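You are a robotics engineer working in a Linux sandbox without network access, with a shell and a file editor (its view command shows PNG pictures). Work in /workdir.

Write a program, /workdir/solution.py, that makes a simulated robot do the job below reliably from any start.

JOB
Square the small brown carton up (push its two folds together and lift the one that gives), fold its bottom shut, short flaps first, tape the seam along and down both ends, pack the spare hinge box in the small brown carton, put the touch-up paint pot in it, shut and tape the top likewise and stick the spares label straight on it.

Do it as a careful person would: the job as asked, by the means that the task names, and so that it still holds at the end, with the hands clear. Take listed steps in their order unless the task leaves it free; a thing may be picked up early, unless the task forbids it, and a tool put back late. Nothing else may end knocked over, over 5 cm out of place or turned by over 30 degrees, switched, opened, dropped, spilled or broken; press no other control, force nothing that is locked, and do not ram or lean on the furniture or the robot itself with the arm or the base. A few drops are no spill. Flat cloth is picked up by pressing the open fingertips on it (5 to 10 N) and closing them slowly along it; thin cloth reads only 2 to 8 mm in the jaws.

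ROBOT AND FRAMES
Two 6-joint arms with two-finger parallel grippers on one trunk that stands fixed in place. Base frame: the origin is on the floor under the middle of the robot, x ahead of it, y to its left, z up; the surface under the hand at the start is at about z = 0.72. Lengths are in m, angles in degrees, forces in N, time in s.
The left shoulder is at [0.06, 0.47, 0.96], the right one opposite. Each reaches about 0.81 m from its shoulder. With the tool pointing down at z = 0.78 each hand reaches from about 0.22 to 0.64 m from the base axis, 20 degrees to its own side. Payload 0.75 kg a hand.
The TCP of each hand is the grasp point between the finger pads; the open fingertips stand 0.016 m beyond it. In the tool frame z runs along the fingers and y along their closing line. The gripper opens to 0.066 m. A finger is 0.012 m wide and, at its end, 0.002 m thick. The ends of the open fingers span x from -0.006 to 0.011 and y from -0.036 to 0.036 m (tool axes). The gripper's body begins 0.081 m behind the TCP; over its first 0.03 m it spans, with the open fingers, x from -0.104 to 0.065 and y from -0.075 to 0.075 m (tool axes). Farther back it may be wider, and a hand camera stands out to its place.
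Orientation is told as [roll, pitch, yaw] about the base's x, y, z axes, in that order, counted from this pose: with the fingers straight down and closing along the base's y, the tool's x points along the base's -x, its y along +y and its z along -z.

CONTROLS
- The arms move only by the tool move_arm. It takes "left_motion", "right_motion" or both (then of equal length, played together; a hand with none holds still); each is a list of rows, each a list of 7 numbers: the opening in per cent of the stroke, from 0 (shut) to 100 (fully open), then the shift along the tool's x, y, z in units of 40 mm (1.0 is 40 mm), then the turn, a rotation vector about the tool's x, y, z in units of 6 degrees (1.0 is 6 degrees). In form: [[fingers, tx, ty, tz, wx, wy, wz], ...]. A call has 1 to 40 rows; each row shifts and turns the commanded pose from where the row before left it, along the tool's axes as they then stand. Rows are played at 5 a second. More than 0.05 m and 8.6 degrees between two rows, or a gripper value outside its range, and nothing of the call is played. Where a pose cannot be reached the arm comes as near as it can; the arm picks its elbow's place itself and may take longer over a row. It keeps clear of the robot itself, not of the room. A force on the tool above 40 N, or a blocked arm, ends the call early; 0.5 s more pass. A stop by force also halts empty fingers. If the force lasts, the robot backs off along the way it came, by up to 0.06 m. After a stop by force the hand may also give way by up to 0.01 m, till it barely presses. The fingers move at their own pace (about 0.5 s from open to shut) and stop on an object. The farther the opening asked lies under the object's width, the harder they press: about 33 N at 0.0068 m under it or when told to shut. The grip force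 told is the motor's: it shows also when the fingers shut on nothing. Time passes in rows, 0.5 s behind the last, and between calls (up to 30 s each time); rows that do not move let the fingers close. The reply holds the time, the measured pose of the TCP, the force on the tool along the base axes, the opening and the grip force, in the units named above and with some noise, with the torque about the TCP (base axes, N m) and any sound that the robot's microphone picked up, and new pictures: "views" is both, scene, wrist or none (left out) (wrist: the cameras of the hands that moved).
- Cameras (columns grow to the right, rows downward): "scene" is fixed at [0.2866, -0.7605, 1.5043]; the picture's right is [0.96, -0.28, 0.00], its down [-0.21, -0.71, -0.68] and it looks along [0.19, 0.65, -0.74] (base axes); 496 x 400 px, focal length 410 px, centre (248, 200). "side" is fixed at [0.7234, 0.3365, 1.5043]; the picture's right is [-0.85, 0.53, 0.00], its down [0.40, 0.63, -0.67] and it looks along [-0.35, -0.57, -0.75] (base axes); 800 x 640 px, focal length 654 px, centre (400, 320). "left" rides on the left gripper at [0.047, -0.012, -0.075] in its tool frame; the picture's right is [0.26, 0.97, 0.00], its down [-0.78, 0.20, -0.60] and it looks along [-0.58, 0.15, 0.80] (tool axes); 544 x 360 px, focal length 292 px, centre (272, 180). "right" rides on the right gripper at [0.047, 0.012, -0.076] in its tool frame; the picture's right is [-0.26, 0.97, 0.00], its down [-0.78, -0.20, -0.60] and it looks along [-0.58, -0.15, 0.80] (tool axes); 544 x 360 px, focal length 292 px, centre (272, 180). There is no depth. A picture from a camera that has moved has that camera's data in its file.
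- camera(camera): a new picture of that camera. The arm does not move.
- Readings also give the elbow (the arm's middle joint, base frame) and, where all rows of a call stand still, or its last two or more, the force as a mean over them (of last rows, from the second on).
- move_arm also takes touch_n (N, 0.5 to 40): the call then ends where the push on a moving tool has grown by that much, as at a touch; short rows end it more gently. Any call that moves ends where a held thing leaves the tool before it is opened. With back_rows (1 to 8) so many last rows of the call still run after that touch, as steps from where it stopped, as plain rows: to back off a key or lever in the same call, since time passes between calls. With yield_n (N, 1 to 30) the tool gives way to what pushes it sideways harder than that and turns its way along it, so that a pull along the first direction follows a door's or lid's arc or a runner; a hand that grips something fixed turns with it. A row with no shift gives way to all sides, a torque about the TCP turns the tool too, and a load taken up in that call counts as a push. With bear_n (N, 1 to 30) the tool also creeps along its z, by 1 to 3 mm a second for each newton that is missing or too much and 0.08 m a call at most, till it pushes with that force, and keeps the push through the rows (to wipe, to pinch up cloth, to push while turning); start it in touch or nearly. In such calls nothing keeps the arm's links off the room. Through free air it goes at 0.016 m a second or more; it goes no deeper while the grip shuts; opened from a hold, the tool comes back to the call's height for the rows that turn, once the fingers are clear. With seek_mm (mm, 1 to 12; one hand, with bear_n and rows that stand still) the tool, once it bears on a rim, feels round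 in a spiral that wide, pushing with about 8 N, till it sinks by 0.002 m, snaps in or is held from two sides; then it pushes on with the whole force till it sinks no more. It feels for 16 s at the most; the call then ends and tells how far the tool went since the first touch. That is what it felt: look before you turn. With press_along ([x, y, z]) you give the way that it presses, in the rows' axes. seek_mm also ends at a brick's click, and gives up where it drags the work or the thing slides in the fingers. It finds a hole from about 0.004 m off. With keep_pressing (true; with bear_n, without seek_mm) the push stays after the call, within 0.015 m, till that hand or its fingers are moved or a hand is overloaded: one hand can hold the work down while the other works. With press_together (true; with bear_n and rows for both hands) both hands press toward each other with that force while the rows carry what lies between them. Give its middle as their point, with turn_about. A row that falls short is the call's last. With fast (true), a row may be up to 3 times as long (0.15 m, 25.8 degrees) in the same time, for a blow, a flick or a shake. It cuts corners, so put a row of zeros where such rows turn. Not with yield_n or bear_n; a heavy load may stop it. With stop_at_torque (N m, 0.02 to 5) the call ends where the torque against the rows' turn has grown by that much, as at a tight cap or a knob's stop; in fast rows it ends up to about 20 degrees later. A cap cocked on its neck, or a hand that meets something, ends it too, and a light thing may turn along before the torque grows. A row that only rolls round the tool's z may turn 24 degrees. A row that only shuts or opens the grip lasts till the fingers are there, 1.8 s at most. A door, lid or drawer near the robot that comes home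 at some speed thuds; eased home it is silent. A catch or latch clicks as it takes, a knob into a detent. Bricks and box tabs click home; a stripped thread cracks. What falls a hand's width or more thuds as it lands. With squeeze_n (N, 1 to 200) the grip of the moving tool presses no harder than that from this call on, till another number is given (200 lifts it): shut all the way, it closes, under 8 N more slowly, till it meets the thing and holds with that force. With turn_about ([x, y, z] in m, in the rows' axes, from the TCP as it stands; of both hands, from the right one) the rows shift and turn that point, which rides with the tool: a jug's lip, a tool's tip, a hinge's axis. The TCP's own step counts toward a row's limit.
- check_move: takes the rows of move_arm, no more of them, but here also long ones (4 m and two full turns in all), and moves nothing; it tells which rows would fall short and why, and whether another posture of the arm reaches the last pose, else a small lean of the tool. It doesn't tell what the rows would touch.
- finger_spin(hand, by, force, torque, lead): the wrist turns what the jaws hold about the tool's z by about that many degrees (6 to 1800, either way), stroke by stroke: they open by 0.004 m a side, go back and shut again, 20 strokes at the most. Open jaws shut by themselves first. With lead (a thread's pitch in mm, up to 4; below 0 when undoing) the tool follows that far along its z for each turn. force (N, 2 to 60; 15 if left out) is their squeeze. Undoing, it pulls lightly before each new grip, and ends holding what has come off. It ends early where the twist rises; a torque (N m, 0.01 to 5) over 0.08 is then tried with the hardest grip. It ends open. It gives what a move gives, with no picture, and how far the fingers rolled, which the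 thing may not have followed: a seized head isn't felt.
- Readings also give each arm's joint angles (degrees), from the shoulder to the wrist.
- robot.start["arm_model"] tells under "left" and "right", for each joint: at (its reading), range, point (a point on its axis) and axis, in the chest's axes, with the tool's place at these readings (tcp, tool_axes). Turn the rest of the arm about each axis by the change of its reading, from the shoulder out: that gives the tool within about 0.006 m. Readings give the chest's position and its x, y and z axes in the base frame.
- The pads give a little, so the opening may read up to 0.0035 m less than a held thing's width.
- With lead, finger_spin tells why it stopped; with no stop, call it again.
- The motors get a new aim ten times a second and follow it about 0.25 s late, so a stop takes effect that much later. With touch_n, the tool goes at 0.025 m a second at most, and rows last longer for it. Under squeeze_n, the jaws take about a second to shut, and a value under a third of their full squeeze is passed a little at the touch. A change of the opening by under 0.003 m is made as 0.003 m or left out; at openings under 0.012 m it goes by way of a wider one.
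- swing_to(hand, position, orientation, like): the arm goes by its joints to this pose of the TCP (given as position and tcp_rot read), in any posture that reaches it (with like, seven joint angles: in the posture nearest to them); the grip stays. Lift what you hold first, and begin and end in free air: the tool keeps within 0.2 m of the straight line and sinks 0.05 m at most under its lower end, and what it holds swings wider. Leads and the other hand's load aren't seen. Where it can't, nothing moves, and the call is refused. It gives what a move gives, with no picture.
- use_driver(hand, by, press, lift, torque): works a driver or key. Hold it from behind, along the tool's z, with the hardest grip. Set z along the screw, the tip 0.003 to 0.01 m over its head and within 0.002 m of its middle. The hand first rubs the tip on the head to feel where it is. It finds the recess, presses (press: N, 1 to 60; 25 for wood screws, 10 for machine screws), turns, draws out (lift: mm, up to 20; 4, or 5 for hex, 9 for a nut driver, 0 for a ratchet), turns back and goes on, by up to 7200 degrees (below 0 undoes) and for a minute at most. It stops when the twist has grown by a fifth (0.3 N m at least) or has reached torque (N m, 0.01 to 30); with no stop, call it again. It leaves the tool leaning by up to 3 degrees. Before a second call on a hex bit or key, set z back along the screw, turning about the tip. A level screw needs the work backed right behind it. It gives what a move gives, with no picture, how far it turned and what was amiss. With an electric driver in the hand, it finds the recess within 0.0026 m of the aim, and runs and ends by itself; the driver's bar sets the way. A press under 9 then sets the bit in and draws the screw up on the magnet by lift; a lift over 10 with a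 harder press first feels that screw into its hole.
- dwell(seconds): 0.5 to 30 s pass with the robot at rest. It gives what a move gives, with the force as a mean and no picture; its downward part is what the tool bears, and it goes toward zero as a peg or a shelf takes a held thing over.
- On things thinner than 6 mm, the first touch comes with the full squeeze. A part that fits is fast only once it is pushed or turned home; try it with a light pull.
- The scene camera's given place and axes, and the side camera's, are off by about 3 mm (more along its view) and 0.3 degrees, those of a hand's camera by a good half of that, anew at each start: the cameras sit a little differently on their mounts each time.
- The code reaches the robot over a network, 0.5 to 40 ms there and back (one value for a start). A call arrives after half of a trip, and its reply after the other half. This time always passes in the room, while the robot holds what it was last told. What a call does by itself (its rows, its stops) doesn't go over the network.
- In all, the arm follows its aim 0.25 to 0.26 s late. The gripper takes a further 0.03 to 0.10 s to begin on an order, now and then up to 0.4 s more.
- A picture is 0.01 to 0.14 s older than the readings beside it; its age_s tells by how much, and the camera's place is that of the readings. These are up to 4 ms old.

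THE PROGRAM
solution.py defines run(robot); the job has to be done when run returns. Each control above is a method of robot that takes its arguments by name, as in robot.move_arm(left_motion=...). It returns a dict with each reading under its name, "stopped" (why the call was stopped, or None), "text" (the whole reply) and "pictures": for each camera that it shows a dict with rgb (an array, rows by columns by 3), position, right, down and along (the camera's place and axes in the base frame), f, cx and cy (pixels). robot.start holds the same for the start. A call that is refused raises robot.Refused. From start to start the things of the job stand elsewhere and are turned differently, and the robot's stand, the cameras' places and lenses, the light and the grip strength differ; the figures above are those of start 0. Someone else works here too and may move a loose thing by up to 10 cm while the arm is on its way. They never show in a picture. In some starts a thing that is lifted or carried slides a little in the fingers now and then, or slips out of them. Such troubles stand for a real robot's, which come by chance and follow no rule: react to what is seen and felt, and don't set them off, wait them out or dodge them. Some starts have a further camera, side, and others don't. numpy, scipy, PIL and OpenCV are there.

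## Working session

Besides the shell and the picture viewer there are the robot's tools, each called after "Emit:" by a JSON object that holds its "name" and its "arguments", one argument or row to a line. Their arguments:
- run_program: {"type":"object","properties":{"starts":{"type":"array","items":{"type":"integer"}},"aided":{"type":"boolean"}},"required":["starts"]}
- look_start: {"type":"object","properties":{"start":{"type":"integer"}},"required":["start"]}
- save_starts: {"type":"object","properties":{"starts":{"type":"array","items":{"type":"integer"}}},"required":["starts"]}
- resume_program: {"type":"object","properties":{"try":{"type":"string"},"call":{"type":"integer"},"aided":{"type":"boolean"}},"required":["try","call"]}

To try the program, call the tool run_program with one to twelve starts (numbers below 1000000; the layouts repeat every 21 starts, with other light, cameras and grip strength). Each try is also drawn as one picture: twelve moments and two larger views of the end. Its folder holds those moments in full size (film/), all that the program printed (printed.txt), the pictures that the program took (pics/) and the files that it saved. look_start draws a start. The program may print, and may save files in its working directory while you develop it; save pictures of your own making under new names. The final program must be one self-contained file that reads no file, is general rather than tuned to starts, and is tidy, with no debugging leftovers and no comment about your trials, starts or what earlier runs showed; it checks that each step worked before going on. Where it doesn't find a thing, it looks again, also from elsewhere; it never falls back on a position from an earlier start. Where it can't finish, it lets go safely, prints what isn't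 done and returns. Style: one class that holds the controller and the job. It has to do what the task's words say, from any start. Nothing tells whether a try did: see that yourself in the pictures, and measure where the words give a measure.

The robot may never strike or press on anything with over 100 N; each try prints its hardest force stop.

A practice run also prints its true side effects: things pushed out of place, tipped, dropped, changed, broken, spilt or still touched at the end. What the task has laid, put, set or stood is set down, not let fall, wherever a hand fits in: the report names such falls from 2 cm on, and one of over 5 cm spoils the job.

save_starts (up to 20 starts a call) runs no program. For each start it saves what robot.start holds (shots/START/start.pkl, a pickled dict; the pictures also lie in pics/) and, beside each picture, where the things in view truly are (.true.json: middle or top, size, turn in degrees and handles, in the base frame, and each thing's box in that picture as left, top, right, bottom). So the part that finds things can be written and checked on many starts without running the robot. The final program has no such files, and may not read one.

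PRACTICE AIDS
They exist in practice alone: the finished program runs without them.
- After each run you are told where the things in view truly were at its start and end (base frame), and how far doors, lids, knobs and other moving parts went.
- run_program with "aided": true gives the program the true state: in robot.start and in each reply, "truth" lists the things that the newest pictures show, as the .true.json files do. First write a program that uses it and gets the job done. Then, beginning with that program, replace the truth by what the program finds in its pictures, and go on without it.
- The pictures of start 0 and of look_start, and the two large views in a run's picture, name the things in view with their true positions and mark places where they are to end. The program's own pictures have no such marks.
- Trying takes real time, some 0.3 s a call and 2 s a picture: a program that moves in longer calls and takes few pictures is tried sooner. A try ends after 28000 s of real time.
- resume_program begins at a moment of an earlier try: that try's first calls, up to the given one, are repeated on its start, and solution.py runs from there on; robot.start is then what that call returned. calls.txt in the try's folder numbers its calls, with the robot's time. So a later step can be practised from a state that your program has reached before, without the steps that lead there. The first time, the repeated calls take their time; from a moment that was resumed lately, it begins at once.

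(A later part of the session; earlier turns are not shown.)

```bash
cd /workdir; cat src/r_tape.py; cat dev/x.py dev/x2.py; cat tmp/t27.py; cat tmp/lt.sh
```

```text
    # ----- tape

    def hoisting(self, place):
        """Poses that lift the gun from its place, nearly level. It sinks in the fingers till its handle meets the
        gripper's body. It rolls and veers so that the wrist stays bent, and comes nearer where the arm is stretched."""
        out = (at(place) - SHOULDER['right'])[:2]
        nearer = -unit(out) * np.clip(norm(out) - 0.44, 0, 0.12)

        def way(roll, veer):
            poses = []
            for height, share in ((0.012, 0), (0.05, 0.2), (0.09, 0.6), (0.14, 0.9), (0.2, 1)):
                turned = place + vec(*nearer, veer) * share
                R = rot(Z, turned[2]) @ rot(Y, 10 * share) @ rot(X, roll * share)
                poses.append((at(turned, *GUN_GRASP[0][:2], GUN_HEIGHT + GUN_GRASP[0][2] + height), R @ GUN_GRASP[1]))
            room = max([self.room('right', q, poses) for q in ik_all('right', *poses[0])[:1]], default=-99)
            return min(room, 18) - abs(veer) / 15 - abs(roll) / 8, poses

        return max((way(roll, veer) for roll in (0, 10, -10, 20, -20) for veer in (0, 15, 30, -15, -30, -45)),
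                   key=lambda choice: choice[0])[1]

    def grasp_gun(self):
        """Takes the gun by its handle and hoists it."""
        place = self.find('gun', 'right')
        lying = at(place, height=GUN_HEIGHT), rot(Z, place[2])
        grasp, hoist = compose(lying, GUN_GRASP), self.hoisting(place)
        self.travel(right=[shifted(grasp, Z * 0.07), grasp] + hoist, grip=dict(right=80), rest=2)
        if not self.still_there('gun', 'right'):
            raise Mishap('the gun has been moved')
        if not self.gun_astray and (self.gun_home is None or norm(at(place) - at(self.gun_home)) > 0.03):
            self.gun_home = place
        self.move(0.6, right=grasp)
        self.settle('right')
        self.gun_astray = True
        self.fingers(right=SHUT, squeeze_n=200)
        if not 0.016 < self.opening('right') < 0.028:
            raise Mishap('the fingers have missed the gun')
        self.hold_gun(compose(inverse(self.pose('right')), lying))
        self.move(0.6, right=hoist)
        self.see_gun_in_hand()

    def take_gun(self):
        """Takes the gun while the left hand keeps the flaps down."""
        for _ in range(3):
            try:
                return self.grasp_gun()
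            except Mishap as why:
                if self.held['right'] or isinstance(why, Unseen):
                    raise
                print(f'Taking the gun again: {why}.')
                self.stay(left=-Z * 5)
                self.move(0.2, left=[shifted(self.on_seam(), Z * 0.003), self.on_seam()], push=dict(left=-Z * 8))
                self.back_off('right')
        raise Mishap('the gun cannot be taken')

    def see_gun_in_hand(self):
        in_hand = gun_in_hand(self.look('right'), self.pose('right'))
        if in_hand is None:
            raise Mishap('the gun is not to be seen in the fingers')
        self.hold_gun(in_hand)

    def hold_gun(self, in_hand):
        self.in_hand, self.held['right'] = in_hand, 'gun'
        self.load['right'] = 5.4, in_hand[0] + in_hand[1] @ vec(-0.026, -0.009, 0)
        self.point['right'] = in_hand[0] + in_hand[1] @ ROLLER
        self.carried['right'] = placed_balls(in_hand, GUN_BALLS)
        self.blocks.pop('gun', None)

    def put_back(self, hand):
        """Sets what a hand holds down where it was taken from."""
        name = self.held[hand]
        if name == 'gun':
            way = self.hoisting(self.gun_home)[::-1]
            self.way_back[name], self.things[name] = way + [shifted(way[-1], -Z * 0.012)], self.gun_home
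        way = self.way_back[name]
        self.travel(**{hand: way}, speed=0.8)
        self.move(0.5, **{hand: way[:-1]})
        self.release(hand)
        self.gun_astray &= name != 'gun'
        self.move(0.2, **{hand: way[-1]}, rest=2)
        self.fingers(**{hand: 80 if name == 'gun' else OPEN}, squeeze_n=200)
        self.shift(hand, Z * 0.07, 0.6)

    def tidy_gun(self):
        """Takes a gun that has slipped out of the fingers back to its place."""
        if self.gun_astray:
            off = self.find('gun', 'right') - self.gun_home
            if norm(off[:2]) > 0.025 or abs(wrap(off[2])) > 12:
                self.grasp_gun()
                self.put_back('right')

    def roller(self):
        """Where the gun's roller is, in the carton's axes and from the middle of its top."""
        p, R = self.pose('right')
        return rot(Z, -self.place[2]) @ (p + R @ self.point['right'] - at(self.place, height=self.rim + 0.002))

    def rolling(self, along, height, slope):
        """The tool's pose that puts the roller at a place over the seam."""
        gun = gun_at(moved(self.place, 0, self.aside), along, self.rim + 0.002 + height, slope)
        return compose(gun, inverse(self.in_hand))

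    def roll_to(self, stops, force, speed=0.3, **options):
        """Moves the roller through some stops, and steers it back over the seam. Tells whether the tape was cut."""
        self.move(speed, right=[self.rolling(*stop) for stop in stops], push=dict(right=force), **options)
        self.aside = np.clip(self.aside - 0.6 * self.roller()[1], -0.012, 0.012)
        return 'snap' in self.reply['text']

    def bear_on(self, stop, direction, wanted, force):
        """The tape takes only under a firm push, and the soft arm and grip give back some of what they are told.
        Tells the force to ask for to get the wanted one."""
        for _ in range(4):
            lack = wanted - self.pushing('right', direction)
            if lack < 0.4:
                break
            force = min(force + 1.2 * lack, 2 * wanted)
            self.roll_to([stop], direction * force, rest=3)
        return force

    def tape_far_end(self):
        """Runs the roller up the far end wall and onto the top."""
        a, r, wall = axes(self.place)[0], ROLLER_RADIUS, END + ROLLER_RADIUS
        self.aside = 0.0
        steep = next((slope for slope in (104, 101, 98) if elbow_bend('right', self.rolling(wall, -0.03, slope)) > 70), 95)
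        stops = (END + 0.04, 0.03, 90), (END + 0.03, -0.04, steep), (0, r, 75), (-wall, -0.05, 35)
        self.travel(right=[self.rolling(*stop) for stop in stops], speed=0.8, rest=2)
        self.see_gun_in_hand()
        self.move(0.5, right=self.rolling(*stops[1]))
        self.settle('right')
        self.move(push=dict(left=-Z * 10), rest=1)
        self.roll_to([(wall, -0.04, steep)], a * 0)
        self.roll_to([(wall, -0.04, steep)], -a * 6, rest=3)
        force = self.bear_on((wall, -0.04, steep), -a, 6, 6)
        self.roll_to([(wall, -0.002, steep)], -a * force)
        low = np.clip(-self.roller()[2], 0, 0.015)
        if low > 0.005:
            self.roll_to([(wall, low - 0.002, steep)], -a * force)
        along = END + r * 0.3
        self.roll_to([(END + r * 0.8, r * 0.6 + low, steep - 4), (along, r + low + 0.004, steep - 8)], -a * 2.5, 0.15)
        # The tape drags on the roller, which has to be past the edge before it presses.
        for _ in range(6):
            if self.roller()[0] > END - 0.011:
                along, low = along - 0.006, low + np.clip(r + 0.003 - self.roller()[2], 0, 0.004)
                self.roll_to([(along, r + low + 0.004, steep - 10)], -a * 2.5)
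        self.roll_to([(along - 0.005, r, 84)], -Z * 9 - a * 2.5, rest=2)
        if self.roller()[2] < 0.002:
            raise Mishap('the roller has dropped off the far edge')
        self.roll_to([(END - 0.04, r, 78)], -Z * 11 - a)

    def hold_beside_seam(self):
        """The roller now keeps the flaps down: the left hand makes way and holds the carton beside the seam."""
        b = axes(self.place)[1]
        hold = fingertip(at(self.place, 0, 0.062, self.rim + 0.002), leaning(rot(Z, 30) @ b, 45), x=0.005)
        self.shift('left', Z * 0.025, 0.3, push=dict(left=b * 0))
        self.move(0.6, left=shifted(hold, Z * 0.025), grip=dict(left=SHUT))
        self.move(0.3, left=hold)
        self.move(push=dict(left=-Z * 9), rest=3)

    def tape_along(self):
        """Runs the roller along the seam up to the near edge. Only a steep gun presses hard without turning in
        the fingers."""
        a = axes(self.place)[0]
        for along in (0.04, 0, -0.04, -0.08, -0.115, -0.124, -0.13, -0.136):
            if self.roller()[0] > 0.006 - END:
                lag = self.goal['right'][0] - self.joints('right')[0]
                self.trim['right'][0] = np.clip(self.trim['right'][0] + 0.8 * lag, -3, 3)
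                self.roll_to([(along, ROLLER_RADIUS, 78)], -Z * 11 - a)

    def tape_near_end(self):
        """Runs the roller over the near edge and down the end wall, and tilts the gun till its blade cuts."""
        (a, b), r, wall = axes(self.place), ROLLER_RADIUS, -END - ROLLER_RADIUS
        self.roll_to([(0.008 - END, r, 70), (0.004 - END, r, 37)], -Z * 2 - a, 0.4)
        self.roll_to([(-END - r * 0.8, r * 0.5, 35), (wall - 0.002, -0.008, 34)], -Z * 3 - a, 0.15)
        for past in (0.012, 0.022, 0.032):
            if self.roller()[2] > -0.005 or self.roller()[0] > wall:
                self.roll_to([(wall - past, -0.008, 34)], -Z * 3 - a, 0.15)
        if self.roller()[2] > -0.003:
            raise Mishap('the roller does not get over the near edge')
        self.trim['right'][0] = 0
        for depth in (0.009, 0.02, 0.024):
            self.roll_to([(wall, -depth, 34)], a * 5.5, 0.2, rest=4)
            force = self.bear_on((wall, -depth, 34), a, 5.8, 5.5)
            self.roll_to([(wall, -0.03, 34)], a * force - Z * 2, 0.2)
            if self.roller()[2] < -0.017:
                break
            # The roller has caught on the wall's upper edge.
            self.roll_to([(wall - 0.003, -0.02, 34)], -Z * 2 - a, 0.1, rest=2)
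        self.roll_to([(wall, -0.05, 34)], a * force - Z * 2, 0.2)
        for slope in (43, 48, 53, 58, 64):
            if self.roll_to([(wall, -0.05, slope)], a * force, 0.4, rest=1):
                break
        self.roll_to([(-END - 0.04, -0.04, slope), (-END - 0.06, 0.08, 60)], a * 0, 0.45)
        hold = self.aim('left')
        self.move(0.5, left=[shifted(hold, Z * 0.03), shifted(hold, Z * 0.1 + b * 0.06)], push=dict(left=a * 0))

    def taped_at(self, along):
        """Whether the last pictures show tape on both sides of the seam: on the top or, beyond it, down an end wall."""
        (a, b), side = axes(self.place), np.sign(along)
        pose = ((at(self.place, along, 0, self.rim + 0.003), frame(Z, y=b)) if abs(along) < END
                else (at(self.place, side * END, 0, self.rim + END - abs(along)), frame(a * side, y=b)))
        panels = standing_panels(self.place, self.rim, np.full(4, 90))
        return tape_shows(self.views, pose, panels) > 0.43

    def is_taped(self):
        """Looks whether the tape shows all along the seam and on both ends."""
        self.see_carton(*HANDS, eyes=END_EYES)
        shows = [self.taped_at(side * along) for along in (0.02, 0.05, 0.08, 0.11, END + 0.013, END + 0.035) for side in (1, -1)]
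        if self.passes < 3 or self.flaps[::2].min() < 85 or not any(shows[:8]):
            return all(shows) and self.flaps[::2].min() > 85
        if not all(shows):
            self.doubts.append(f'the tape on the {"bottom" if self.rim == HIGH_RIM else "top"} does not show all along')
        return True

    def shut_and_tape(self):
        """Shuts the upper end and tapes it; again where some of the tape does not show."""
        while not (self.passes and self.is_taped()):
            if self.passes > 3:
                raise Mishap('no tape holds the flaps')
            self.shut_flaps()
            self.take_gun()
            self.passes += 1
            self.tape_far_end()
            self.hold_beside_seam()
            self.tape_along()
            self.tape_near_end()
            self.put_back('right')
        self.passes = 0

    # ----- turning over

    def turn_over(self):
        """Turns the carton, end over end, onto its taped bottom."""
        if self.rim == LOW_RIM:
            return
        half = SHORT / 2 + 0.002

        def stop(place, height, roll):
            b = axes(place)[1]
            return at(place, height=height), b, rot(b, roll) @ -Z, 12 * cosd(roll)

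        def bulk(height, roll, rim):
            return lambda place: [balls_on(standing_panels(place, rim, np.zeros(4))),
                                  self.pinched_bulk(stop(place, height, roll), half + 0.02)]

        xs, ys, headings = (-0.03, -0.015, 0), (-0.02, 0, 0.02), (0, 8, 16)
        start = self.roomiest(vec(0.355, -0.08, -4), bulk(0.128, 0, HIGH_RIM), xs, ys, headings)
        end = self.roomiest(vec(0.36, -0.085, -4), bulk(0.061, 180, LOW_RIM), xs, ys, headings)
        for _ in range(3):
            self.slide(start, 90, half, HIGH_RIM - 0.07)
            self.see_carton(*HANDS)
            if self.is_at(start, 0.015, 7, along=0.06):
                break
        high = vec(0.36, -0.08, 0)
        stops = [stop(self.place, 0.128, 0), stop(self.place, 0.145, 0)]
        stops += [stop(high, 0.2, roll) for roll in range(0, 181, 30)] + [stop(end, 0.09, 180), stop(end, 0.061, 180)]
        self.pinch_and_turn(stops, half, 10)
        self.place, self.rim, self.flaps = end, LOW_RIM, np.zeros(4)
        self.see_carton(*HANDS)
def experiment(c):
    if STATE:
        skip=[c.stage-1]; persist=c.persist; c.see_all=lambda:None; c.stage=0
        def later(*a):
            if skip[0]>0: skip[0]-=1; c.stage+=1
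            else: persist(*a)
        Dev.persist_,Dev.persist=Dev.persist,lambda s,*a:later(*a); persist=lambda *a:Dev.persist_(c,*a); del c.see_all; Dev.see_all=lambda s:None
    c.work()
PLAN=[]
def grasp(c,name,ways,like):
    pose=Job.grasp(c,name,ways,like)
    if PLAN and 'put_in' in c.where(2):
        kind,*k=PLAN.pop(0); side=-1 if name=='box' else 1; h=c.grasp_height(name)
        if kind=='in':
            up,across,along=k
            way=[(at(c.place,along,side*a,h+u),leaning(-axes(c.place)[1]*side,t)) for a,t,u in ((.005,15,.22),(across,22,up))]
            c.travel(right=way); c.move(.5,right=way[1])
        else:
            x,y,z,turn,axis,by=k; R=pose[1]
            ways=[(-abs(t)/30,[(vec(x,y,TABLE+z+u),rot(Z,turn+t)@rot(np.cross(R[:,1],Z) if axis=='x' else R[:,1],by)@R) for u in (.08,0)]) for t in range(-180,180,30)]
            q,way=c.best_way('right',ways,FIXTURES+c.obstacles(),c.goal['right']); c.travel(right=q); c.move(.5,right=way[1])
        why=c.lose('right'); c.fingers(right=OPEN,squeeze_n=200); c.call('dwell',seconds=1); c.look('scene'); c.look('right')
        t=c.T[NAMES[name]]; c.note_('DROP',kind,k,I(t['centre'],1000),t['yaw'],t['tilt'],loud=True)
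        raise Mishap(why)
    return pose
Dev.grasp=grasp
def experiment(c):
    c.spare_place=c.things['box']
    for name,plan in (('box',[('in',.12,.02,0),('t',.45,-.36,.09,0,'x',65)]),('pot',[('t',.48,-.33,.08,0,'y',70),('in',.13,.025,.01),('t',.5,-.36,.1,100,'y',70)])):
        PLAN[:]=plan; c.persist(c.pack,name); t=c.T[NAMES[name]]; print('PACKED',I(rot(Z,-c.place[2])@(vec(*t['centre'])-at(c.place)),1000),t['tilt'],c.doubts)
exec(open('/workdir/tmp/P.py').read())
ims=[]
for run in ['082','083']:
  for s in load(run):
    if s['kind'] in ('box','pot') and len(s['views'])==2:
        j=job(s); V=s['views']
        if abs(V[0]['p'][:2]+V[1]['p'][:2]-2*j.place[:2]+(.04,0)).max()>.03: continue
        walls=standing_panels(j.place,j.rim,j.flaps); walls=np.vstack([walls[::3],walls[2::3]])
        out=[]
        for lie in SIZES:
            f,_,step=TURNED[lie]; r=[]
            for up,w in ((0,walls[:0]),(.006,walls)):
                x,q=fit(V,lambda p:joined(posed(shape_at(lie,p),(Z*up,np.eye(3))),(np.zeros((0,2,3)),w)),j.place,(.1,.1,f),(.012,.012,step))
                e=thing_err(s['T'],lie[:3],x) if NAMES[lie[:3]] in s['T'] else x
                r.append(f'{q*100:.0f}'+'*'*int(norm(e[:2])<.01))
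            out.append(lie[:3]+lie[-2:]+' '+'/'.join(r))
        print(run,s['n'],s['kind'],*out,sep=' | ')
        if s['n'] in (496,524) or len(ims)<2: ims+=[v['rgb'] for v in V]
sheet(ims,cols=2,w=500)
#!/bin/bash
cd /workdir; cut -c1-190 runs/$(ls runs | tail -${1:-1} | head -1)/trace.txt | sed -E 's/C\[[^]]*\] -?[0-9]+ t[0-9]+ w[0-9]+//; s/\[[0-9]+ -?[0-9]+ -?[0-9]+\]\[9[^]]*\]//; s/tape_//; s/TEXT.*heard://; s/ +/ /g' | awk '/^#[0-9]+ (rip|snap)/{$1="";h=$0;next}{print $0 h; h=""}' | grep -v "is_taped\|put_back" | tr '\n' '~' | sed -E 's/~#[0-9]+ tape / T /g' | tr '~' '\n'
```

```bash
cd /workdir; cat dev/dev.py mk.py dryall.sh
```

```text
import pickle, base64, traceback, copy, time
np.set_printoptions(precision=3,suppress=True,linewidth=200)
NAMES=dict(box='spare hinge box',pot='touch-up paint pot',gun='red tape gun',feeder='spares label',leaflet='carton leaflet')
def I(v,k=1): return '['+' '.join(str(int(round(x*k))) for x in v)+']'
def PL(p): return I((p[0]*1000,p[1]*1000,*p[2:]))
QS=[]
_fit,_flap_fold,_tape_shows=fit,flap_fold,tape_shows
def fit(*a,**k):
    r=_fit(*a,**k); QS.append(r[1]); return r
FF=[]
def flap_fold(*a):
    r=_flap_fold(*a); FF.append(f'{a[-1]}:{r[0]}/{r[1]*100:.0f}'); return r
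SO=[]; FT=[]; _fit_thing=fit_thing
def fit_thing(lie,views,near=None):
    if not views or DRY: return near,0
    r=_fit_thing(lie,views,near); FT.append(f'{r[1]*100:.0f}'); return r
DRY=[]
def tape_shows(*a):
    r=_tape_shows(*a); SO.append(r); return r
class Dev(Job):
    def __init__(s,robot):
        s.T={}; s.n=0; s.states={}; s.shots=[]; s.trace=open('trace.txt','w'); s.dry=type(robot).__name__=='R'; s.stage=0; DRY.extend([1]*s.dry)
        Job.__init__(s,robot)
        if STATE: s.__dict__.update(min((pickle.loads(base64.b64decode(x)) for x in STATE),key=lambda d:abs(d.get('time',0)-robot.start['time_s'])*(('time' in d))+sum(np.abs(d['goal'][h]-s.joints(h)).sum() for h in HANDS)+100*norm(vec(*d['T']['C']['centre'])-next((vec(*t['centre']) for t in robot.start.get('truth',[]) if t['name']=='small brown carton'),vec(*d['T']['C']['centre'])))))
        s.truth(robot.start); s.aided=bool(robot.start.get('truth'))
    def note_(s,*a,loud=False):
        print(f'#{s.n}',*a,file=s.trace,flush=True)
        if loud: print(f'#{s.n}',*a)
    def truth(s,r):
        for t in r.get('truth') or []: s.T[t['name'].replace('small brown carton','C')]=t
    def snap(s): s.states[s.n]=pickle.dumps({k:v for k,v in s.__dict__.items() if k not in('robot','reply','states','views','shots','trace','dry','aided')})
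    def where(s,n=1):
        f=[f for f in traceback.extract_stack() if f.name not in('call','play','move','shift','travel','swing','settle','fingers','look','where','look_at','<listcomp>','see_carton','roll_to','bear_on','pick_out','let_go','take_route','send')]
        return ' '.join(f'{g.name}:{g.lineno}' for g in f[-n:])
    def call(s,control,**kw):
        r=Job.call(s,control,**kw); s.n+=1; s.time=s.reply['time_s']; s.truth(r)
        if r['stopped']: s.note_('STOP',s.where(),r['stopped'][:90],loud='fold_short' not in s.where() or 'left the tool' not in r['stopped'])
        for l in r['text'].split('\n'):
            if 'joints allow' in l: pass
            elif l.split(':')[0] not in KNOWN and not l.startswith(('left_','right_','stopped')):
                s.note_('TEXT',s.where(),l[:140],loud='rip' not in l and 'snap' not in l)
        if control=='move_arm' and not s.dry:
            e=lambda h:h[0].upper()+I(s.pose(h)[0]-s.aim(h)[0],1000)+I(s.force(h)) if h+'_motion' in kw else ''
            s.note_(s.where(),s.brief(),*map(e,HANDS),s.extra())
        s.snap(); return r
    def roomiest(s,best,bulk,*a):
        p=Job.roomiest(s,best,bulk,*a); f=traceback.extract_stack()[-2]; s.note_('room',f.name,PL(p),I([s.gap([b]) for b in bulk(p)],1000)); return p
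    def brief(s):
        T=s.T; C=T.get('C')
        if not C or 'C left wall' not in T: return ''
        return f"C{I(C['centre'],1000)} {C['yaw']:.0f} t{C['tilt']:.0f} w{T['C left wall']['now']:.0f}"
    def play(s,*a,**k):
        ok=Job.play(s,*a,**k); s.snap()
        if s.dry:
            for h,qs in a[0].items():
                if len(qs) and min(q[2] for q in qs)<52 and 'survey' not in s.where(): print('WARN q3',h,round(min(q[2] for q in qs)),s.where())
        return ok
    def persist(s,step,*a):
        s.stage+=1; s.note_('STEP',step.__name__,*a,f"t={s.reply['time_s']:.0f}"); return Job.persist(s,step,*a)
    def recover(s):
        import sys
        s.note_('RECOVER',[f'{f.name}:{f.lineno}' for f in traceback.extract_tb(sys.exc_info()[2])[1:]],s.brief(),loud=True)
        if s.dry: raise RuntimeError('dry mishap')
        Job.recover(s)
    def keep(s,kind,views,**more):
        if s.dry: return
        V=[{k:(cv2.imencode('.png',v[k])[1] if k in('rgb','free') else v[k]) for k in v if k!='features' and k[0]!='edges'} for v in views]
        st={k:copy.deepcopy(s.__dict__.get(k)) for k in('place','shear','lying','rim','flaps','things','error')}
        s.shots.append(dict(kind=kind,n=s.n,views=V,T=copy.deepcopy(s.T),state=st,**more))
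    def true_thing(s,name):
        t=s.T[NAMES[name]]; p=vec(*t['centre'][:2],t['yaw']); return moved(p,.036,.009) if name=='gun' else p
    def thing_err(s,name,place):
        if NAMES[name] not in s.T: return np.zeros(3)
        e=place-s.true_thing(name); e[2]=wrap(e[2],dict(box=180,pot=1).get(name,360)); return e
    def true_carton(s):
        T=s.T; C=T['C']; shear=T['C left wall']['now']
        if C['tilt']<30 or C['tilt']>150: return dict(lying=True,place=vec(*C['centre'][:2],wrap(C['yaw']+90)),shear=shear)
        g=lambda k:vec(*T['C '+k]['centre']); l,r=g('left wall'),g('right wall'); m=(l+r)/2
        a=(r-l)*vec(1,1,0); sign=1 if a[0]-a[1]>0 else -1; a=a*sign
        up='bottom' if g('back bottom flap')[2]>g('back top flap')[2] else 'top'
        side=lambda k:(g('back wall')-m)@np.cross(Z,a)>0
        order=['back' if not side(0) else 'front','left' if sign>0 else 'right','back' if side(0) else 'front','right' if sign>0 else 'left']
        return dict(lying=False,place=vec(*m[:2],heading(a)),shear=shear,rim=HIGH_RIM if m[2]>.82 else LOW_RIM,flaps=vec(*[T[f'C {k} {up} flap']['now'] for k in order]))
    def calibrate(s,views):
        n=Job.calibrate(s,views); s.keep('survey',views); s.note_('cal',n,*[s.error[h][6:12].round(1) for h in HANDS]); return n
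    def see_all(s):
        if s.dry:
            s.survey(); s.__dict__.update(s.true_carton()); s.note_carton()
            for n in NAMES:
                if NAMES[n] in s.T: s.note(n,s.true_thing(n))
            s.spare_place=s.things['box']
            return
        Job.see_all(s); s.snap()
        if s.aided: s.note_('all',PL(s.place-s.true_carton()['place']),*[n+PL(s.thing_err(n,p)) for n,p in sorted(s.things.items())],loud=True)
    def find_flat_carton(s,views):
        z=s.error['left'][14]; ok=Job.find_flat_carton(s,views); s.note_('level',round(s.error['left'][14]-z,1),I(QS,100)); return ok
    def fit_carton(s,views,spans):
        if s.dry: return vec(*s.place,s.shear),1
        if spans[0]<.03 or spans[0]>.2: s.keep('carton',views)
        x,q=Job.fit_carton(s,views,spans); s.cq=s.__dict__.get('cq',[])[-2:]+[q]; return x,q
    def see_carton(s,*hands,**k):
        guess=s.place; s.cq=[]; FF.clear(); Job.see_carton(s,*hands,**k); s.snap()
        if s.dry: return
        out=['see',s.where(),PL(s.place),round(s.shear),'off',PL(s.place-guess),'q',I(s.cq,100),*FF]; loud=False
        if s.aided:
            t=s.true_carton(); e=s.place-t['place']; out+=['err',PL(e),round(t['shear']),I(t.get('flaps',[]))]
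            loud=norm(e[:2])>.012 or abs(e[2])>3 or (s.lying and abs(s.shear-t['shear'])>4) or len(s.cq)>2 or norm((s.place-guess)[:2])>.03
            if not s.lying and not t['lying'] and np.abs(np.minimum(s.flaps,90)-np.minimum(t['flaps'],90)).max()>10: loud=True
        s.note_(*out,loud=loud)
    def pick_out(s,name,views,near):
        if s.dry: return True
        s.keep(name,views); FT.clear(); ok=Job.pick_out(s,name,views,near); e=s.thing_err(name,s.things[name]); t=s.T.get(NAMES[name],{})
        s.note_('thing',s.where(2),s.lie[name],len(views),*FT,'err'+PL(e),f"t{t.get('tilt')}",loud=not ok or s.lie[name]!=name or s.aided and (norm(e[:2])>.013 or abs(e[2])>5)); s.snap()
        return ok
    def still_there(s,name,hand):
        if s.dry: return True
        ok=Job.still_there(s,name,hand); s.note_('still',name,round(QS[-1],2),PL(s.thing_err(name,s.things[name])),loud=QS[-1]<.26); return ok
    def pose(s,hand): return s.aim(hand) if s.dry and s.held['right']=='gun' and hand in s.goal else Job.pose(s,hand)
    def true_in_hand(s):
        g=s.T['red tape gun']; ce=vec(*g['centre']); hd=vec(*g['handles'][0]); p,R=s.pose('right'); v=-R[:,1]
        u=unit(ce-hd-v*.017); v=unit(v-u*(u@v)); return compose(inverse((p,R)),(ce+u*.036+v*.009,np.column_stack([u,v,np.cross(u,v)])))
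    def hold_gun(s,in_hand):
        if not s.held['right'] and not s.dry: s.keep('gun closed',[s.look('right')],in_hand=s.true_in_hand() if s.aided else None,got=in_hand)
        Job.hold_gun(s,in_hand)
    def see_gun_in_hand(s):
        if s.dry:
            import os
            s.hold_gun(compose((np.zeros(3),rot(Y,float(os.environ.get('DROOP',0)))),inverse(GUN_GRASP))); return
        V=[s.look(n) for n in ('right','left','scene')]; h=s.true_in_hand() if s.aided else None
        s.keep('gun held',V,in_hand=h,tool=s.pose('right')); Job.see_gun_in_hand(s); s.snap()
        f=lambda h:I(inverse(h)[0],1000)+f' {np.degrees(np.arcsin(h[1][2,0])):.1f}'
        s.note_('gun in hand',f(s.in_hand),*(['true',f(h),'roller err',I(h[1].T@(s.in_hand[0]+s.in_hand[1]@ROLLER-h[0]-h[1]@ROLLER),1000)] if s.aided else []),loud='tape_far' in s.where(2))
    def taped_at(s,along):
        ok=Job.taped_at(s,along); s.note_('tape',along,round(SO[-1],2),loud=not ok and not s.dry); return ok or s.dry
    def label_in(s,views,pose,k):
        if s.dry: return 0,.19
        if not s.label_laid: s.keep('label held',views)
        r=Job.label_in(views,pose,k); s.note_('label',round(r[0],1),round(r[1],2),s.extra() if s.label_laid else '',loud=s.label_laid); return r
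    def span(s):
        d=Job.span(s); s.note_('span',round(d*1000)); return d+(.1 if s.dry and 'pinch' in s.where(2) else 0)
    def extra(s):
        if s.lying or 'C right wall' not in s.T: return ''
        try: t=s.true_carton()
        except KeyError: return ''
        if t['lying']: return ''
        out=PL(t['place'])+I(t['flaps']); loc=lambda p:I(rot(Z,-t['place'][2])@(p-at(t['place'],height=t['rim']+.0022)),1000)
        if s.held.get('right')=='gun':
            h=s.true_in_hand(); ce,Rg=compose(s.pose('right'),h)
            out+=' roller'+loc(ce+Rg@ROLLER)+f' GAM{np.degrees(np.arcsin(h[1][2,0])):.0f} m'+I(s.roller(),1000)+f" F{s.pushing('right',-axes(s.place)[0]):.1f} Z{s.pushing('right',-Z):.1f}/{-(s.aim('right')[1]@s.press['right'])[2]:.0f} B{np.degrees(np.arcsin(-Rg[2,0])):.0f}"
        elif s.held.get('right'):
            g=s.T[NAMES[s.held['right']]]; ce=vec(*g['centre']); p,R=s.pose('right'); out+=' at'+loc(ce)+' inhand'+I(R.T@(ce-p),1000)+f" t{g['tilt']}"
        if s.held.get('left') or 'label' in s.way_back:
            g=s.T['spares label']; ce=vec(*g['centre']); p,R=s.pose('left'); out+=' label'+loc(ce)+' inhand'+I(R.T@(ce-p),1000)+f" y{g['yaw']} t{g['tilt']}"
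        return out
KNOWN={'stops so far','time_s','chest position','chest axes','taken'}
def run(robot):
    c=Dev(robot)
    try: experiment(c)
    except Exception as e: print('ERROR',[f'{f.name}:{f.lineno}' for f in traceback.extract_tb(e.__traceback__)[1:]],repr(e))
    if not c.dry: pickle.dump(c.states,open('states.pkl','wb')); pickle.dump(c.shots,open('shots.pkl','wb'))
    c.trace.close()
#!/usr/bin/env python3
"""mk.py exp1.py [exp2.py ...] [@try:call]  -> solution.py (dev build)"""
import sys,glob,pickle,base64
src=''.join(open(f).read() for f in sorted(glob.glob('/workdir/src/[a-y]_*.py')))
state=[]; files=[]
for a in sys.argv[1:]:
    if a[0]=='@':
        t,n=a[1:].split(':'); d=glob.glob(f'/workdir/runs/{t}*')[0]
        state.append(base64.b64encode(pickle.load(open(d+'/states.pkl','rb'))[int(n)]).decode()); print(d)
    else: files.append(a)
out=src+f'\nSTATE={state!r}\n'+open('/workdir/dev/dev.py').read()+''.join(open(f).read() for f in files)
compile(out,'solution.py','exec'); open('/workdir/solution.py','w').write(out)
#!/bin/bash
cd /workdir; seq 0 19 | xargs -P2 -I{} sh -c './dry.py {} | grep "ERR\|WARN\|RECOV\|Giving\|again" | cut -c1-260 | sed "s/^/{}: /"'
```

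```bash
cd /workdir; cat tmp/ed.py; cat src/p_square.py src/q_flaps.py
```

```text
def sub(f,a,b,n=1):
    f='/workdir/'+f; s=open(f).read(); assert s.count(a)>=1,(f,a[:60]); assert n==0 or s.count(a)==1,('many',f,a[:60]); open(f,'w').write(s.replace(a,b))
def cut(f,a,b,new):
    """replace from the start of a up to (not including) b"""
    f='/workdir/'+f; s=open(f).read(); i=s.index(a); j=s.index(b,i+1) if b else len(s); open(f,'w').write(s[:i]+new+s[j:])

    # ----- squaring up

    @staticmethod
    def backstop(place, off=0.0, height=0.0, roll=0.0):
        """The shut left fingers at the lying carton's left fold."""
        a, b = axes(place)
        R = rot(Z, 20) @ frame(-Z * cosd(40) - b * sind(40), x=-a) @ rot(Z, roll)
        return fingertip(at(place, -0.015, LONG / 2 + off, height), R, x=0.005, y=0.002)

    @staticmethod
    def straddle(place, across, height, tilt, finger):
        """The open right fingers astride the right fold; finger is -1 for the outer one and 1 for the inner."""
        a, b = axes(place)
        return fingertip(at(place, -0.01, across, height), frame(b * sind(tilt) - Z * cosd(tilt), x=-a), y=0.034 * finger)

    def lifter(self, place, radius, rise, tilt=32):
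        """The outer right fingertip's edge on the right fold, as that swings about the nearest crease."""
        return self.straddle(place, -LONG / 2 - radius * cosd(rise) - 0.001, CARD + radius * sind(rise) - 0.0005, tilt, -1)

    def squaring_place(self):
        """Where the flat carton and the hands at its folds have the most room."""
        def bulk(place):
            return [balls_on(lying_panels(place, 2)), balls_on(lying_panels(moved(place, 0, 0.012), 85)),
                    balls_at(self.backstop(place, 0.012), 0), balls_at(self.lifter(place, SHORT + 0.012, 0)),
                    balls_at(self.straddle(place, -LONG / 2 - SHORT - 0.02, 0.03, 30, -1))]
        return self.roomiest(vec(0.335, -0.06, 0), bulk, (0, 0.015), np.arange(-8, 5) / 100, (0, -4, 4))

    def drag_flat(self, to):
        """Slides the flat carton to a place under the fingertips of both hands."""
        def hands(place, up=0.0):
            turn = rot(Z, place[2])
            return {'left': fingertip(at(place, -0.02, 0.085, 0.008 + up), leaning(turn @ vec(-0.6, 1, 0), 22), x=0.005),
                    'right': fingertip(at(place, -0.02, -0.2, 0.011 + up), turn @ DOWN)}

        def path(via):
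            return places_between(self.place, via, 2)[1:] + places_between(via, to, 3)[1:]

        vias = [(self.place + to) / 2] + [moved(self.place, -0.02, side) for side in (0.015, -0.015)]
        via = max(vias, key=lambda via: sum(min(self.gap([balls_on(lying_panels(p, 2))]), 0.01) for p in path(via)))
        stops = [hands(place) for place in path(via)]
        self.travel(**ways(hands(self.place, 0.06), hands(self.place), *stops), grip=dict(left=OPEN, right=OPEN))
        self.move(0.6, **hands(self.place, 0.008))
        self.move(0.3, **hands(self.place), push=dict(left=-Z * 4, right=-Z * 4), rest=3)
        pull = unit(at(to) - at(self.place) + X * 1e-6) * 2 - Z * 4
        self.move(0.5, **ways(*stops), push=dict(left=pull, right=pull), rest=1)
        self.move(0.5, **ways(hands(to, 0.005), hands(to, 0.06)), push=SLACK)
        self.place = to

    def plant(self, right, roll=0.0):
        """Sets the left fingers on the table just off the left fold, and takes the right hand to the first
        of the poses that are to follow. Returns the carton's place once it is pushed against the fingers."""
        off = 0.012
        self.travel(left=[self.backstop(self.place, off + 0.02, 0.08), self.backstop(self.place, off, 0, roll)],
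                    right=[shifted(right[0], Z * 0.09)] + right, grip=dict(left=SHUT, right=OPEN))
        self.move(0.6, left=self.backstop(self.place, off, 0.012, roll), right=shifted(right[0], Z * 0.012))
        self.settle(*HANDS)
        self.move(0.2, left=self.backstop(self.place, off, -0.003, roll), right=right[0], rest=2)
        self.stay(left=-Z * 5)
        return moved(self.place, 0, off - CARD)

    def span(self):
        """The distance between the fingertips of the two hands."""
        left, right = (p + R[:, 2] * TIP for p, R in map(self.pose, HANDS))
        return norm(left - right)

    def crack(self, roll):
        """Pushes the flat carton's folds together and lifts the right one, until the tube opens.

        It opens only if the fingers' edges bear on the folds close to their creases, so the right
        fingertip takes its height from the table.
        """
        b = axes(self.place)[1]
        start = self.lifter(self.place, SHORT + 0.012, -0.8)
        place = self.plant([shifted(start, -Z * 0.003), self.lifter(self.place, 0.163, 75)], roll)
        level = Z * (self.pose('right')[0][2] - start[0][2])
        on = shifted(self.lifter(place, SHORT, self.shear), level)
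        miss = 0.0
        for _ in range(4):
            self.move(0.3, right=shifted(on, -b * 0.02 - Z * miss), push=dict(right=b * 0), rest=1)
            self.move(0.2, right=shifted(on, -Z * miss), push=dict(right=b * 4), rest=2)
            high = self.pose('right')[0][2] - on[0][2]
            if abs(high) < 0.0013:
                break
            miss += 0.8 * high
        level = level + b * np.clip((self.pose('right')[0] - on[0]) @ b, -0.008, 0.008)
        self.move(push=dict(left=-Z * 5 - b * 7, right=b * 11), rest=3)
        flat = self.span()
        self.move(0.25, right=[shifted(self.lifter(place, SHORT, rise), level) for rise in (10, 19, 27)], rest=1)
        arc = [shifted(self.lifter(place, 0.166, rise, tilt), level) for rise, tilt in ((35, 32), (50, 28), (65, 22), (78, 16))]
        if self.span() < flat - 0.004:
            self.move(0.4, right=arc[:2], push=dict(left=-Z * 5 - b * 2, right=b * 3))
            self.move(0.4, right=arc[2:], push=dict(right=b * 2))
            self.move(0.6, right=arc[-2::-1], push=dict(right=b * 0))
        self.move(0.4, right=[self.lifter(place, SHORT, 14), self.lifter(place, 0.195, 10)], push=dict(left=-Z * 4, right=b * 0))
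        self.shift('right', Z * 0.08 - b * 0.01)
        self.move(0.6, left=self.backstop(place, 0.04, 0.08), push=dict(left=b * 0))
        self.place, self.shear = place, 18

    def bend_square(self):
        """Pushes the opened tube square and on as far as its creases go, after which it stays square."""
        def pushing(place, rise):
            radius, tilt = np.interp(rise, [15, 60, 90], [0.158, 0.14, 0.125]), np.interp(rise, [60, 80], [30, 45])
            return self.straddle(place, -LONG / 2 - radius * cosd(rise) - 0.002 * sind(rise), radius * sind(rise), tilt, -1)

        def bending(place, shear):
            across = -LONG / 2 - SHORT * cosd(shear) + 0.033 / sind(shear / 2) - 0.002
            return self.straddle(place, across, SHORT * sind(shear) + 0.005, 45 - 0.62 * (shear - 90), 1)

        b, first = axes(self.place)[1], max(self.shear - 4, 9)
        rises = np.linspace(first, 90, 7)
        start = shifted(pushing(self.place, first), -b * 0.03)
        place = self.plant([start] + [pushing(self.place, rise) for rise in rises] + [bending(self.place, 135)])
        self.move(0.4, right=[pushing(place, rise) for rise in rises], push=dict(right=b * 2))
        self.move(0.3, right=bending(place, 92), push=dict(right=-Z * 13 + b), rest=3)
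        self.move(0.15, left=[self.backstop(place, 0.007, 0.003), self.backstop(place, 0.02, 0.025)], push=dict(left=b * 0))
        # The tube is about to lean far to the left: it goes to the right until it has room for that.
        to = self.roomiest(place, lambda p: [balls_on(lying_panels(p, shear)) for shear in (110, 135)],
                           (0,), -np.arange(14) / 100, (0,))
        if to[1] < place[1]:
            self.move(0.2, left=self.backstop(place, 0.003, 0.025), push=dict(left=-b * 3), rest=1)
            self.move(push=dict(right=-Z * 2 + b * 2), rest=1)
            self.move(0.4, left=self.backstop(to, 0.003, 0.025), right=bending(to, 90))
            self.move(0.2, right=bending(to, 92), push=dict(right=-Z * 13 + b), rest=4)
        self.move(0.7, left=[self.backstop(to, 0.03, 0.04), self.backstop(to, 0.1, 0.28)], push=dict(left=b * 0))
        self.move(0.4, right=[bending(to, shear) for shear in (100, 110)], push=dict(right=-Z * 13 + b * 2))
        self.move(0.4, right=[bending(to, shear) for shear in (120, 128, 135)], push=dict(right=-Z * 7 + b * 2))
        self.call('dwell', seconds=6)
        self.move(0.4, right=[bending(to, shear) for shear in (125, 115, 105, 100)], push=dict(right=-Z * 2))
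        self.move(0.3, right=backed(bending(to, 95), 0.03), push=dict(right=b * 0))
        self.shift('right', Z * 0.05 - b * 0.03)
        self.place, self.shear = moved(to, 0, -0.005), 90

    def square_up(self):
        rolls = itertools.cycle((0, -10, 10))
        for _ in range(10):
            if self.shear > 78:
                return
            to = self.squaring_place()
            if self.shear > 8:
                self.bend_square()
            elif not self.is_at(to, 0.012, 3):
                self.drag_flat(to)
            else:
                self.crack(next(rolls))
            self.see_carton(*HANDS)
        raise Mishap('the carton does not stay square')

    # ----- moving the carton between the hands

    def slide(self, to, side, half, height):
        """Slides the carton to a place between the fingertips of both hands, on its walls that lie half away
        from its middle; side is the heading of the left one, from the carton's."""
        def hands(place, off=0.0):
            out = rot(Z, place[2] + side) @ X
            return {hand: fingertip(at(place, height=height) + out * sign * (half + off), leaning(out * sign, 42), x=-0.005)
                    for hand, sign in zip(HANDS, (1, -1))}

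        def pressing(place):
            out = rot(Z, place[2] + side) @ X
            return dict(left=-out * 3, right=out * 3)

        stops = [hands(place) for place in places_between(self.place, to, 4)]
        wide = hands(self.place, 0.02)
        self.travel(**ways(both(wide, backed, 0.08), wide, *stops), grip=dict(left=OPEN, right=OPEN))
        self.move(0.7, **wide)
        self.move(0.3, **stops[0], push=pressing(self.place), rest=2)
        self.move(0.5, **ways(*stops[1:]), push=pressing(to), rest=1)
        self.move(0.6, **ways(hands(to, 0.02), both(hands(to, 0.02), backed, 0.08)), push=SLACK)
        self.place = to

    @staticmethod
    def pinching(middle, out, half, lean, tilt):
        """Both hands' open fingertips on two opposite walls: the left one's faces out. The fingers point a
        little toward lean, and lie side by side across it."""
        poses = {}
        for hand, sign in zip(HANDS, (1, -1)):
            R, edge = frame(-sign * out * cosd(tilt) + lean * sind(tilt), x=-lean), 0.005 * np.clip(tilt / 5, -1, 1)
            poses[hand] = fingertip(middle + out * sign * half - lean * edge, R, x=edge)
        return poses

    def pinch_and_turn(self, stops, half, force):
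        """Takes the carton between both hands through stops (middle, out, lean, tilt) and lets it go."""
        def hands(stop, off=0.0):
            return self.pinching(stop[0], stop[1], half + off, *stop[2:])

        def pressing(stop):
            return dict(left=-stop[1] * force, right=stop[1] * force)

        wide = hands(stops[0], 0.022)
        self.travel(**ways(both(wide, shifted, Z * 0.1), wide, *map(hands, stops)), grip=dict(left=OPEN, right=OPEN))
        self.move(0.7, **wide)
        self.settle(*HANDS)
        self.move(0.3, **hands(stops[0]))
        self.move(push=pressing(stops[0]), rest=4)
        for stop in stops[1:]:
            self.move(0.5, **hands(stop), push=pressing(stop))
            if self.span() < 2 * half - 0.035:
                raise Mishap('the carton is not between the hands')
        self.move(push=SLACK, rest=3)
        wide = hands(stops[-1], 0.025)
        self.move(0.4, **wide)
        self.move(**both(wide, shifted, Z * 0.12))

    def pinched_bulk(self, stop, half):
        """Balls on the hands at a stop of pinch_and_turn."""
        return np.vstack([balls_at(pose) for pose in self.pinching(stop[0], stop[1], half, *stop[2:]).values()])

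    def stand_up(self):
        """Stands the square tube on its top flaps."""
        if not self.lying:
            return
        self.square_up()
        half = LONG / 2 + CARD

        def taking(place):
            a, b = axes(place)
            return at(place, 0, -SHORT / 2 * cosd(self.shear), SHORT / 2 + CARD + 0.008), b, a, 10

        def rolled(place, height, roll):
            a, b = axes(place)
            return at(place, height=height), b, rot(b, roll) @ a, 10

        def lying_bulk(place):
            return [balls_on(lying_panels(place, 90)), self.pinched_bulk(taking(place), half + 0.015)]

        def rolling(place):
            return [rolled(place, 0.2, roll) for roll in (15, 50, 90)] + [
                rolled(place, FLAP + WALL / 2 + up, 90) for up in (0.02, 0)]

        def rolling_bulk(place):
            tubes = [tube_panels(middle - np.cross(lean, out) * SHORT / 2, frame(np.cross(lean, out), x=lean), 90,
                                 np.zeros((2, 4))) for middle, out, lean, _ in rolling(place)]
            return [balls_on(np.vstack(tubes)), self.pinched_bulk(rolling(place)[-1], half + 0.02)]

        ys = np.arange(-9, 4) / 100
        to = self.roomiest(vec(0.335, -0.06, 0), lying_bulk, (0, 0.015), ys, (0,))
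        if self.gap(lying_bulk(self.place)) < min(self.gap(lying_bulk(to)), 0.015) - 0.008 or abs(self.place[2]) > 12:
            self.slide(to, 90, half, 0.035)
            self.see_carton(*HANDS)
        end = self.roomiest(vec(0.36, -0.07, 0), rolling_bulk, (-0.01, 0, 0.015), ys, (0,))
        first = taking(self.place)
        self.pinch_and_turn([first, (first[0] + Z * 0.06, *first[1:])] + rolling(end), half, 10)
        self.lying, self.place, self.rim, self.flaps = False, end - vec(0, 0, 90), HIGH_RIM, np.zeros(4)
        self.see_carton(*HANDS)

    # ----- flaps

    def on_flap(self, place, side, along, radius, fold):
        """A point in the middle of the thickness of the left (side 1) or right (side -1) long flap."""
        return at(place, along, side * (SHORT / 2 + 0.0005 - radius * sind(fold)), self.rim + 0.001 + radius * cosd(fold))

    def flap_grip(self, hand, place, spread):
        """A hand's grip from above on the long flap on its side; spread moves it toward the hand's end."""
        a = axes(place)[0]
        side, lean = (1, -30 - 160 * spread) if hand == 'left' else (-1, 15)
        return self.on_flap(place, side, -side * spread, 0.069, self.flaps[1 + side]), frame(-Z * cosd(lean) - a * sind(lean), x=-a)

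    def grip_flaps(self, hands, spread, later=()):
        """Takes hold of the long flaps, in postures that last through the later places."""
        grips = {hand: self.flap_grip(hand, self.place, spread) for hand in hands}
        later = [{hand: self.flap_grip(hand, place, spread) for hand in hands} for place in later]
        self.travel(**ways(both(grips, backed, 0.07), grips, *later), grip={hand: OPEN for hand in hands})
        self.move(0.6, **grips)
        self.settle(*hands)
        self.fingers(**{hand: SHUT for hand in hands})
        return all(0.001 < self.opening(hand) < 0.008 for hand in hands)

    def working_place(self):
        """Where the standing carton is best folded and taped: the gun has room, and the arms reach, at both ends."""
        def guns(place):
            return [gun_at(place, along, self.rim - 0.043, slope)
                    for along, slope in ((LONG / 2 + 0.025, 102), (-LONG / 2 - 0.025, 34))]

        def bulk(place):
            return [balls_on(standing_panels(place, self.rim, np.zeros(4)))] + [
                np.vstack([placed_balls(gun, GUN_BALLS), balls_at(compose(gun, GUN_GRASP), 0.02)]) for gun in guns(place)]

        def spare_reach(place):
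            return min(elbow_bend('left', self.astride('left', place, 0.101, 0.003)) - 52,
                       *[elbow_bend('right', compose(gun, GUN_GRASP)) - 74 for gun in guns(place)])

        return self.roomiest(vec(0.36, -0.09, -30), bulk, np.arange(-2, 3) / 100, (-0.02, -0.01, 0, 0.01), (-4, 0, 4),
                             spare_reach)

    def turn_by_flaps(self, to):
        """Carries the standing carton by its long flaps, just clear of the table, to a place."""
        places = places_between(self.place, to, 6)
        spread = 0.075 if self.place[2] < -50 else 0.03
        if self.grip_flaps(HANDS, spread, places):
            stops = [{hand: shifted(self.flap_grip(hand, place, spread), Z * 0.008) for hand in HANDS} for place in places]
            self.move(0.5, **ways(*stops, both(stops[-1], shifted, -Z * 0.009)), rest=1)
            self.place = to
        self.let_go(*HANDS)

    def astride(self, hand, place, along, height, tilt=12):
        """A hand's fingers one behind the other over the carton's end on its side, from the short flap's hinge."""
        end = -1 if hand == 'left' else 1
        point = at(place, end * along, end * 0.01 * (tilt < 20), self.rim - 0.003 + height)
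        return fingertip(point, leaning(-axes(place)[1] * end, tilt))

    def fold_short_flaps(self):
        """Folds each short flap right down into the carton and pinches it against its wall: it then springs
        back only as far as level. The other hand holds the opposite end meanwhile."""
        def astride(hand, *stop):
            return self.astride(hand, self.place, *stop)

        def poses(hand):
            arc = [(0.153 - 0.052 * sind(fold) + 0.004 * cosd(fold), 0.058 * cosd(fold) + 0.003 * sind(fold))
                   for fold in (-25, 0, 25, 50, 70, 90)]
            return [astride(hand, *stop) for stop in [(0.175, 0.11, 28)] + arc + [(0.101, -0.05)]]

        over, on = astride('right', 0.122, 0.11), astride('right', 0.122, 0.025)
        self.travel(left=poses('left'), right=[over, on] + poses('right'), grip=dict(left=OPEN, right=OPEN))
        if self.flaps[3] < 15:
            self.move(0.7, right=on)
            self.fingers(right=SHUT)
        for hand in HANDS:
            if hand == 'right':
                self.fingers(right=OPEN)
                self.move(0.8, right=[over, poses(hand)[0]])
            self.move(0.6, **{hand: poses(hand)[1:-1]})
            self.move(0.4, **{hand: poses(hand)[-1]})
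            self.move(0.08, **{hand: astride(hand, 0.117, -0.052)}, grip={hand: 20}, gradually=True, rest=3)
        self.call('dwell', seconds=3)
        self.move(0.12, **{hand: astride(hand, 0.108, -0.05) for hand in HANDS}, grip=dict(left=OPEN, right=OPEN),
                  gradually=True)
        self.move(0.7, **{hand: [astride(hand, 0.108, 0.03), astride(hand, 0.12, 0.11, 28)] for hand in HANDS})
        self.flaps[1::2] = 92

    def folding(self, side, fold):
        """A hand's fingertips on the outside of the left (side 1) or right (side -1) long flap."""
        b = axes(self.place)[1]
        point = self.on_flap(self.place, side, -0.02 if side > 0 else 0.03, np.interp(fold, [0, 90], [0.068, 0.062]), fold)
        return fingertip(point + (b * side * cosd(fold) + Z * sind(fold)) * 0.003,
                         leaning(rot(Z, 35) @ b if side > 0 else -b, 42), x=-0.005 * np.clip((48 - fold) / 10, -1, 1))

    def fold_long_flap(self, hand):
        """Folds the long flap on a hand's side shut and keeps it down."""
        side = 1 if hand == 'left' else -1
        arc = [self.folding(side, fold) for fold in np.linspace(min(self.flaps[1 + side], 60) - 22, 90, 7)]
        self.travel(**{hand: [shifted(arc[0], (Z + axes(self.place)[1] * side) * 0.02)] + arc},
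                    grip={hand: SHUT if side > 0 else OPEN})
        inward = -axes(self.place)[1] * side
        # The left hand, which holds the other flap while the right one is folded, leans against the push.
        self.move(0.6, **{hand: arc[1]})
        self.move(0.5, **{hand: arc[2:4]}, push={'left': -inward * 4, hand: inward * 4})
        self.move(0.5, **{hand: arc[4:]}, push={'left': inward * 0, hand: -Z * 4})
        self.move(push={hand: -Z * 6}, rest=2)
        if self.pose(hand)[0][2] > arc[-1][0][2] + 0.012:
            self.flaps[1::2] = 60
            raise Mishap(f'the {hand} flap does not shut over the short ones')
        self.flaps[1 + side] = 90

    def on_seam(self):
        """The left hand's pose that holds both long flaps down, near the near end."""
        toward = rot(Z, -45) @ -axes(self.place)[0]
        return fingertip(at(self.place, -0.07, 0, self.rim + 0.003), leaning(toward, 40), x=0.005)

    def fold_long_flaps(self):
        """Folds the right long flap and then the left one; the left hand ends holding both down."""
        if self.flaps[2] < 20 and not self.grip_flaps(['left'], 0.02):
            raise Mishap('the left flap cannot be held')
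        self.fold_long_flap('right')
        if self.flaps[2] < 20:
            self.let_go('left')
        self.see_carton('left')
        self.fold_long_flap('left')
        b, hold = axes(self.place)[1], self.on_seam()
        self.move(0.7, left=[self.folding(1, 70), self.folding(1, 40), shifted(self.folding(1, 30), Z * 0.04 + b * 0.02)],
                  push=dict(left=b * 0))
        self.move(0.8, left=shifted(hold, Z * 0.08 + b * 0.02), grip=dict(left=OPEN))
        self.move(0.5, left=[shifted(hold, Z * 0.04 + b * 0.01), hold], push=dict(left=-Z * 5), rest=2)
        self.move(0.6, right=[self.folding(-1, 70), shifted(self.folding(-1, 70), (Z - b) * 0.06)], push=dict(right=b * 0))
        self.see_carton('right')

    def shut_flaps(self):
        """Folds the upper flaps, the short ones first. The left hand ends holding them down."""
        to = self.working_place()
        for _ in range(4):
            if self.flaps[::2].max() < 20 and not self.is_at(to, 0.02, 6):
                self.turn_by_flaps(to)
            elif not self.is_at(to, 0.035, 9, along=0.06):
                self.slide(to, 90, SHORT / 2 + 0.002, self.rim - 0.06)
            else:
                break
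            self.see_carton(*HANDS)
        else:
            raise Mishap('the carton cannot be brought to its place')
        for _ in range(2):
            if self.flaps[1::2].min() < 82:
                self.fold_short_flaps()
                self.see_carton(*HANDS)
        self.flaps[1::2] = np.maximum(self.flaps[1::2], 90)
        if self.flaps[::2].min() < 85:
            self.fold_long_flaps()
        else:
            hold = self.on_seam()
            self.travel(left=[shifted(hold, Z * 0.06), hold], grip=dict(left=OPEN))
            self.move(0.5, left=hold, push=dict(left=-Z * 5), rest=2)
```

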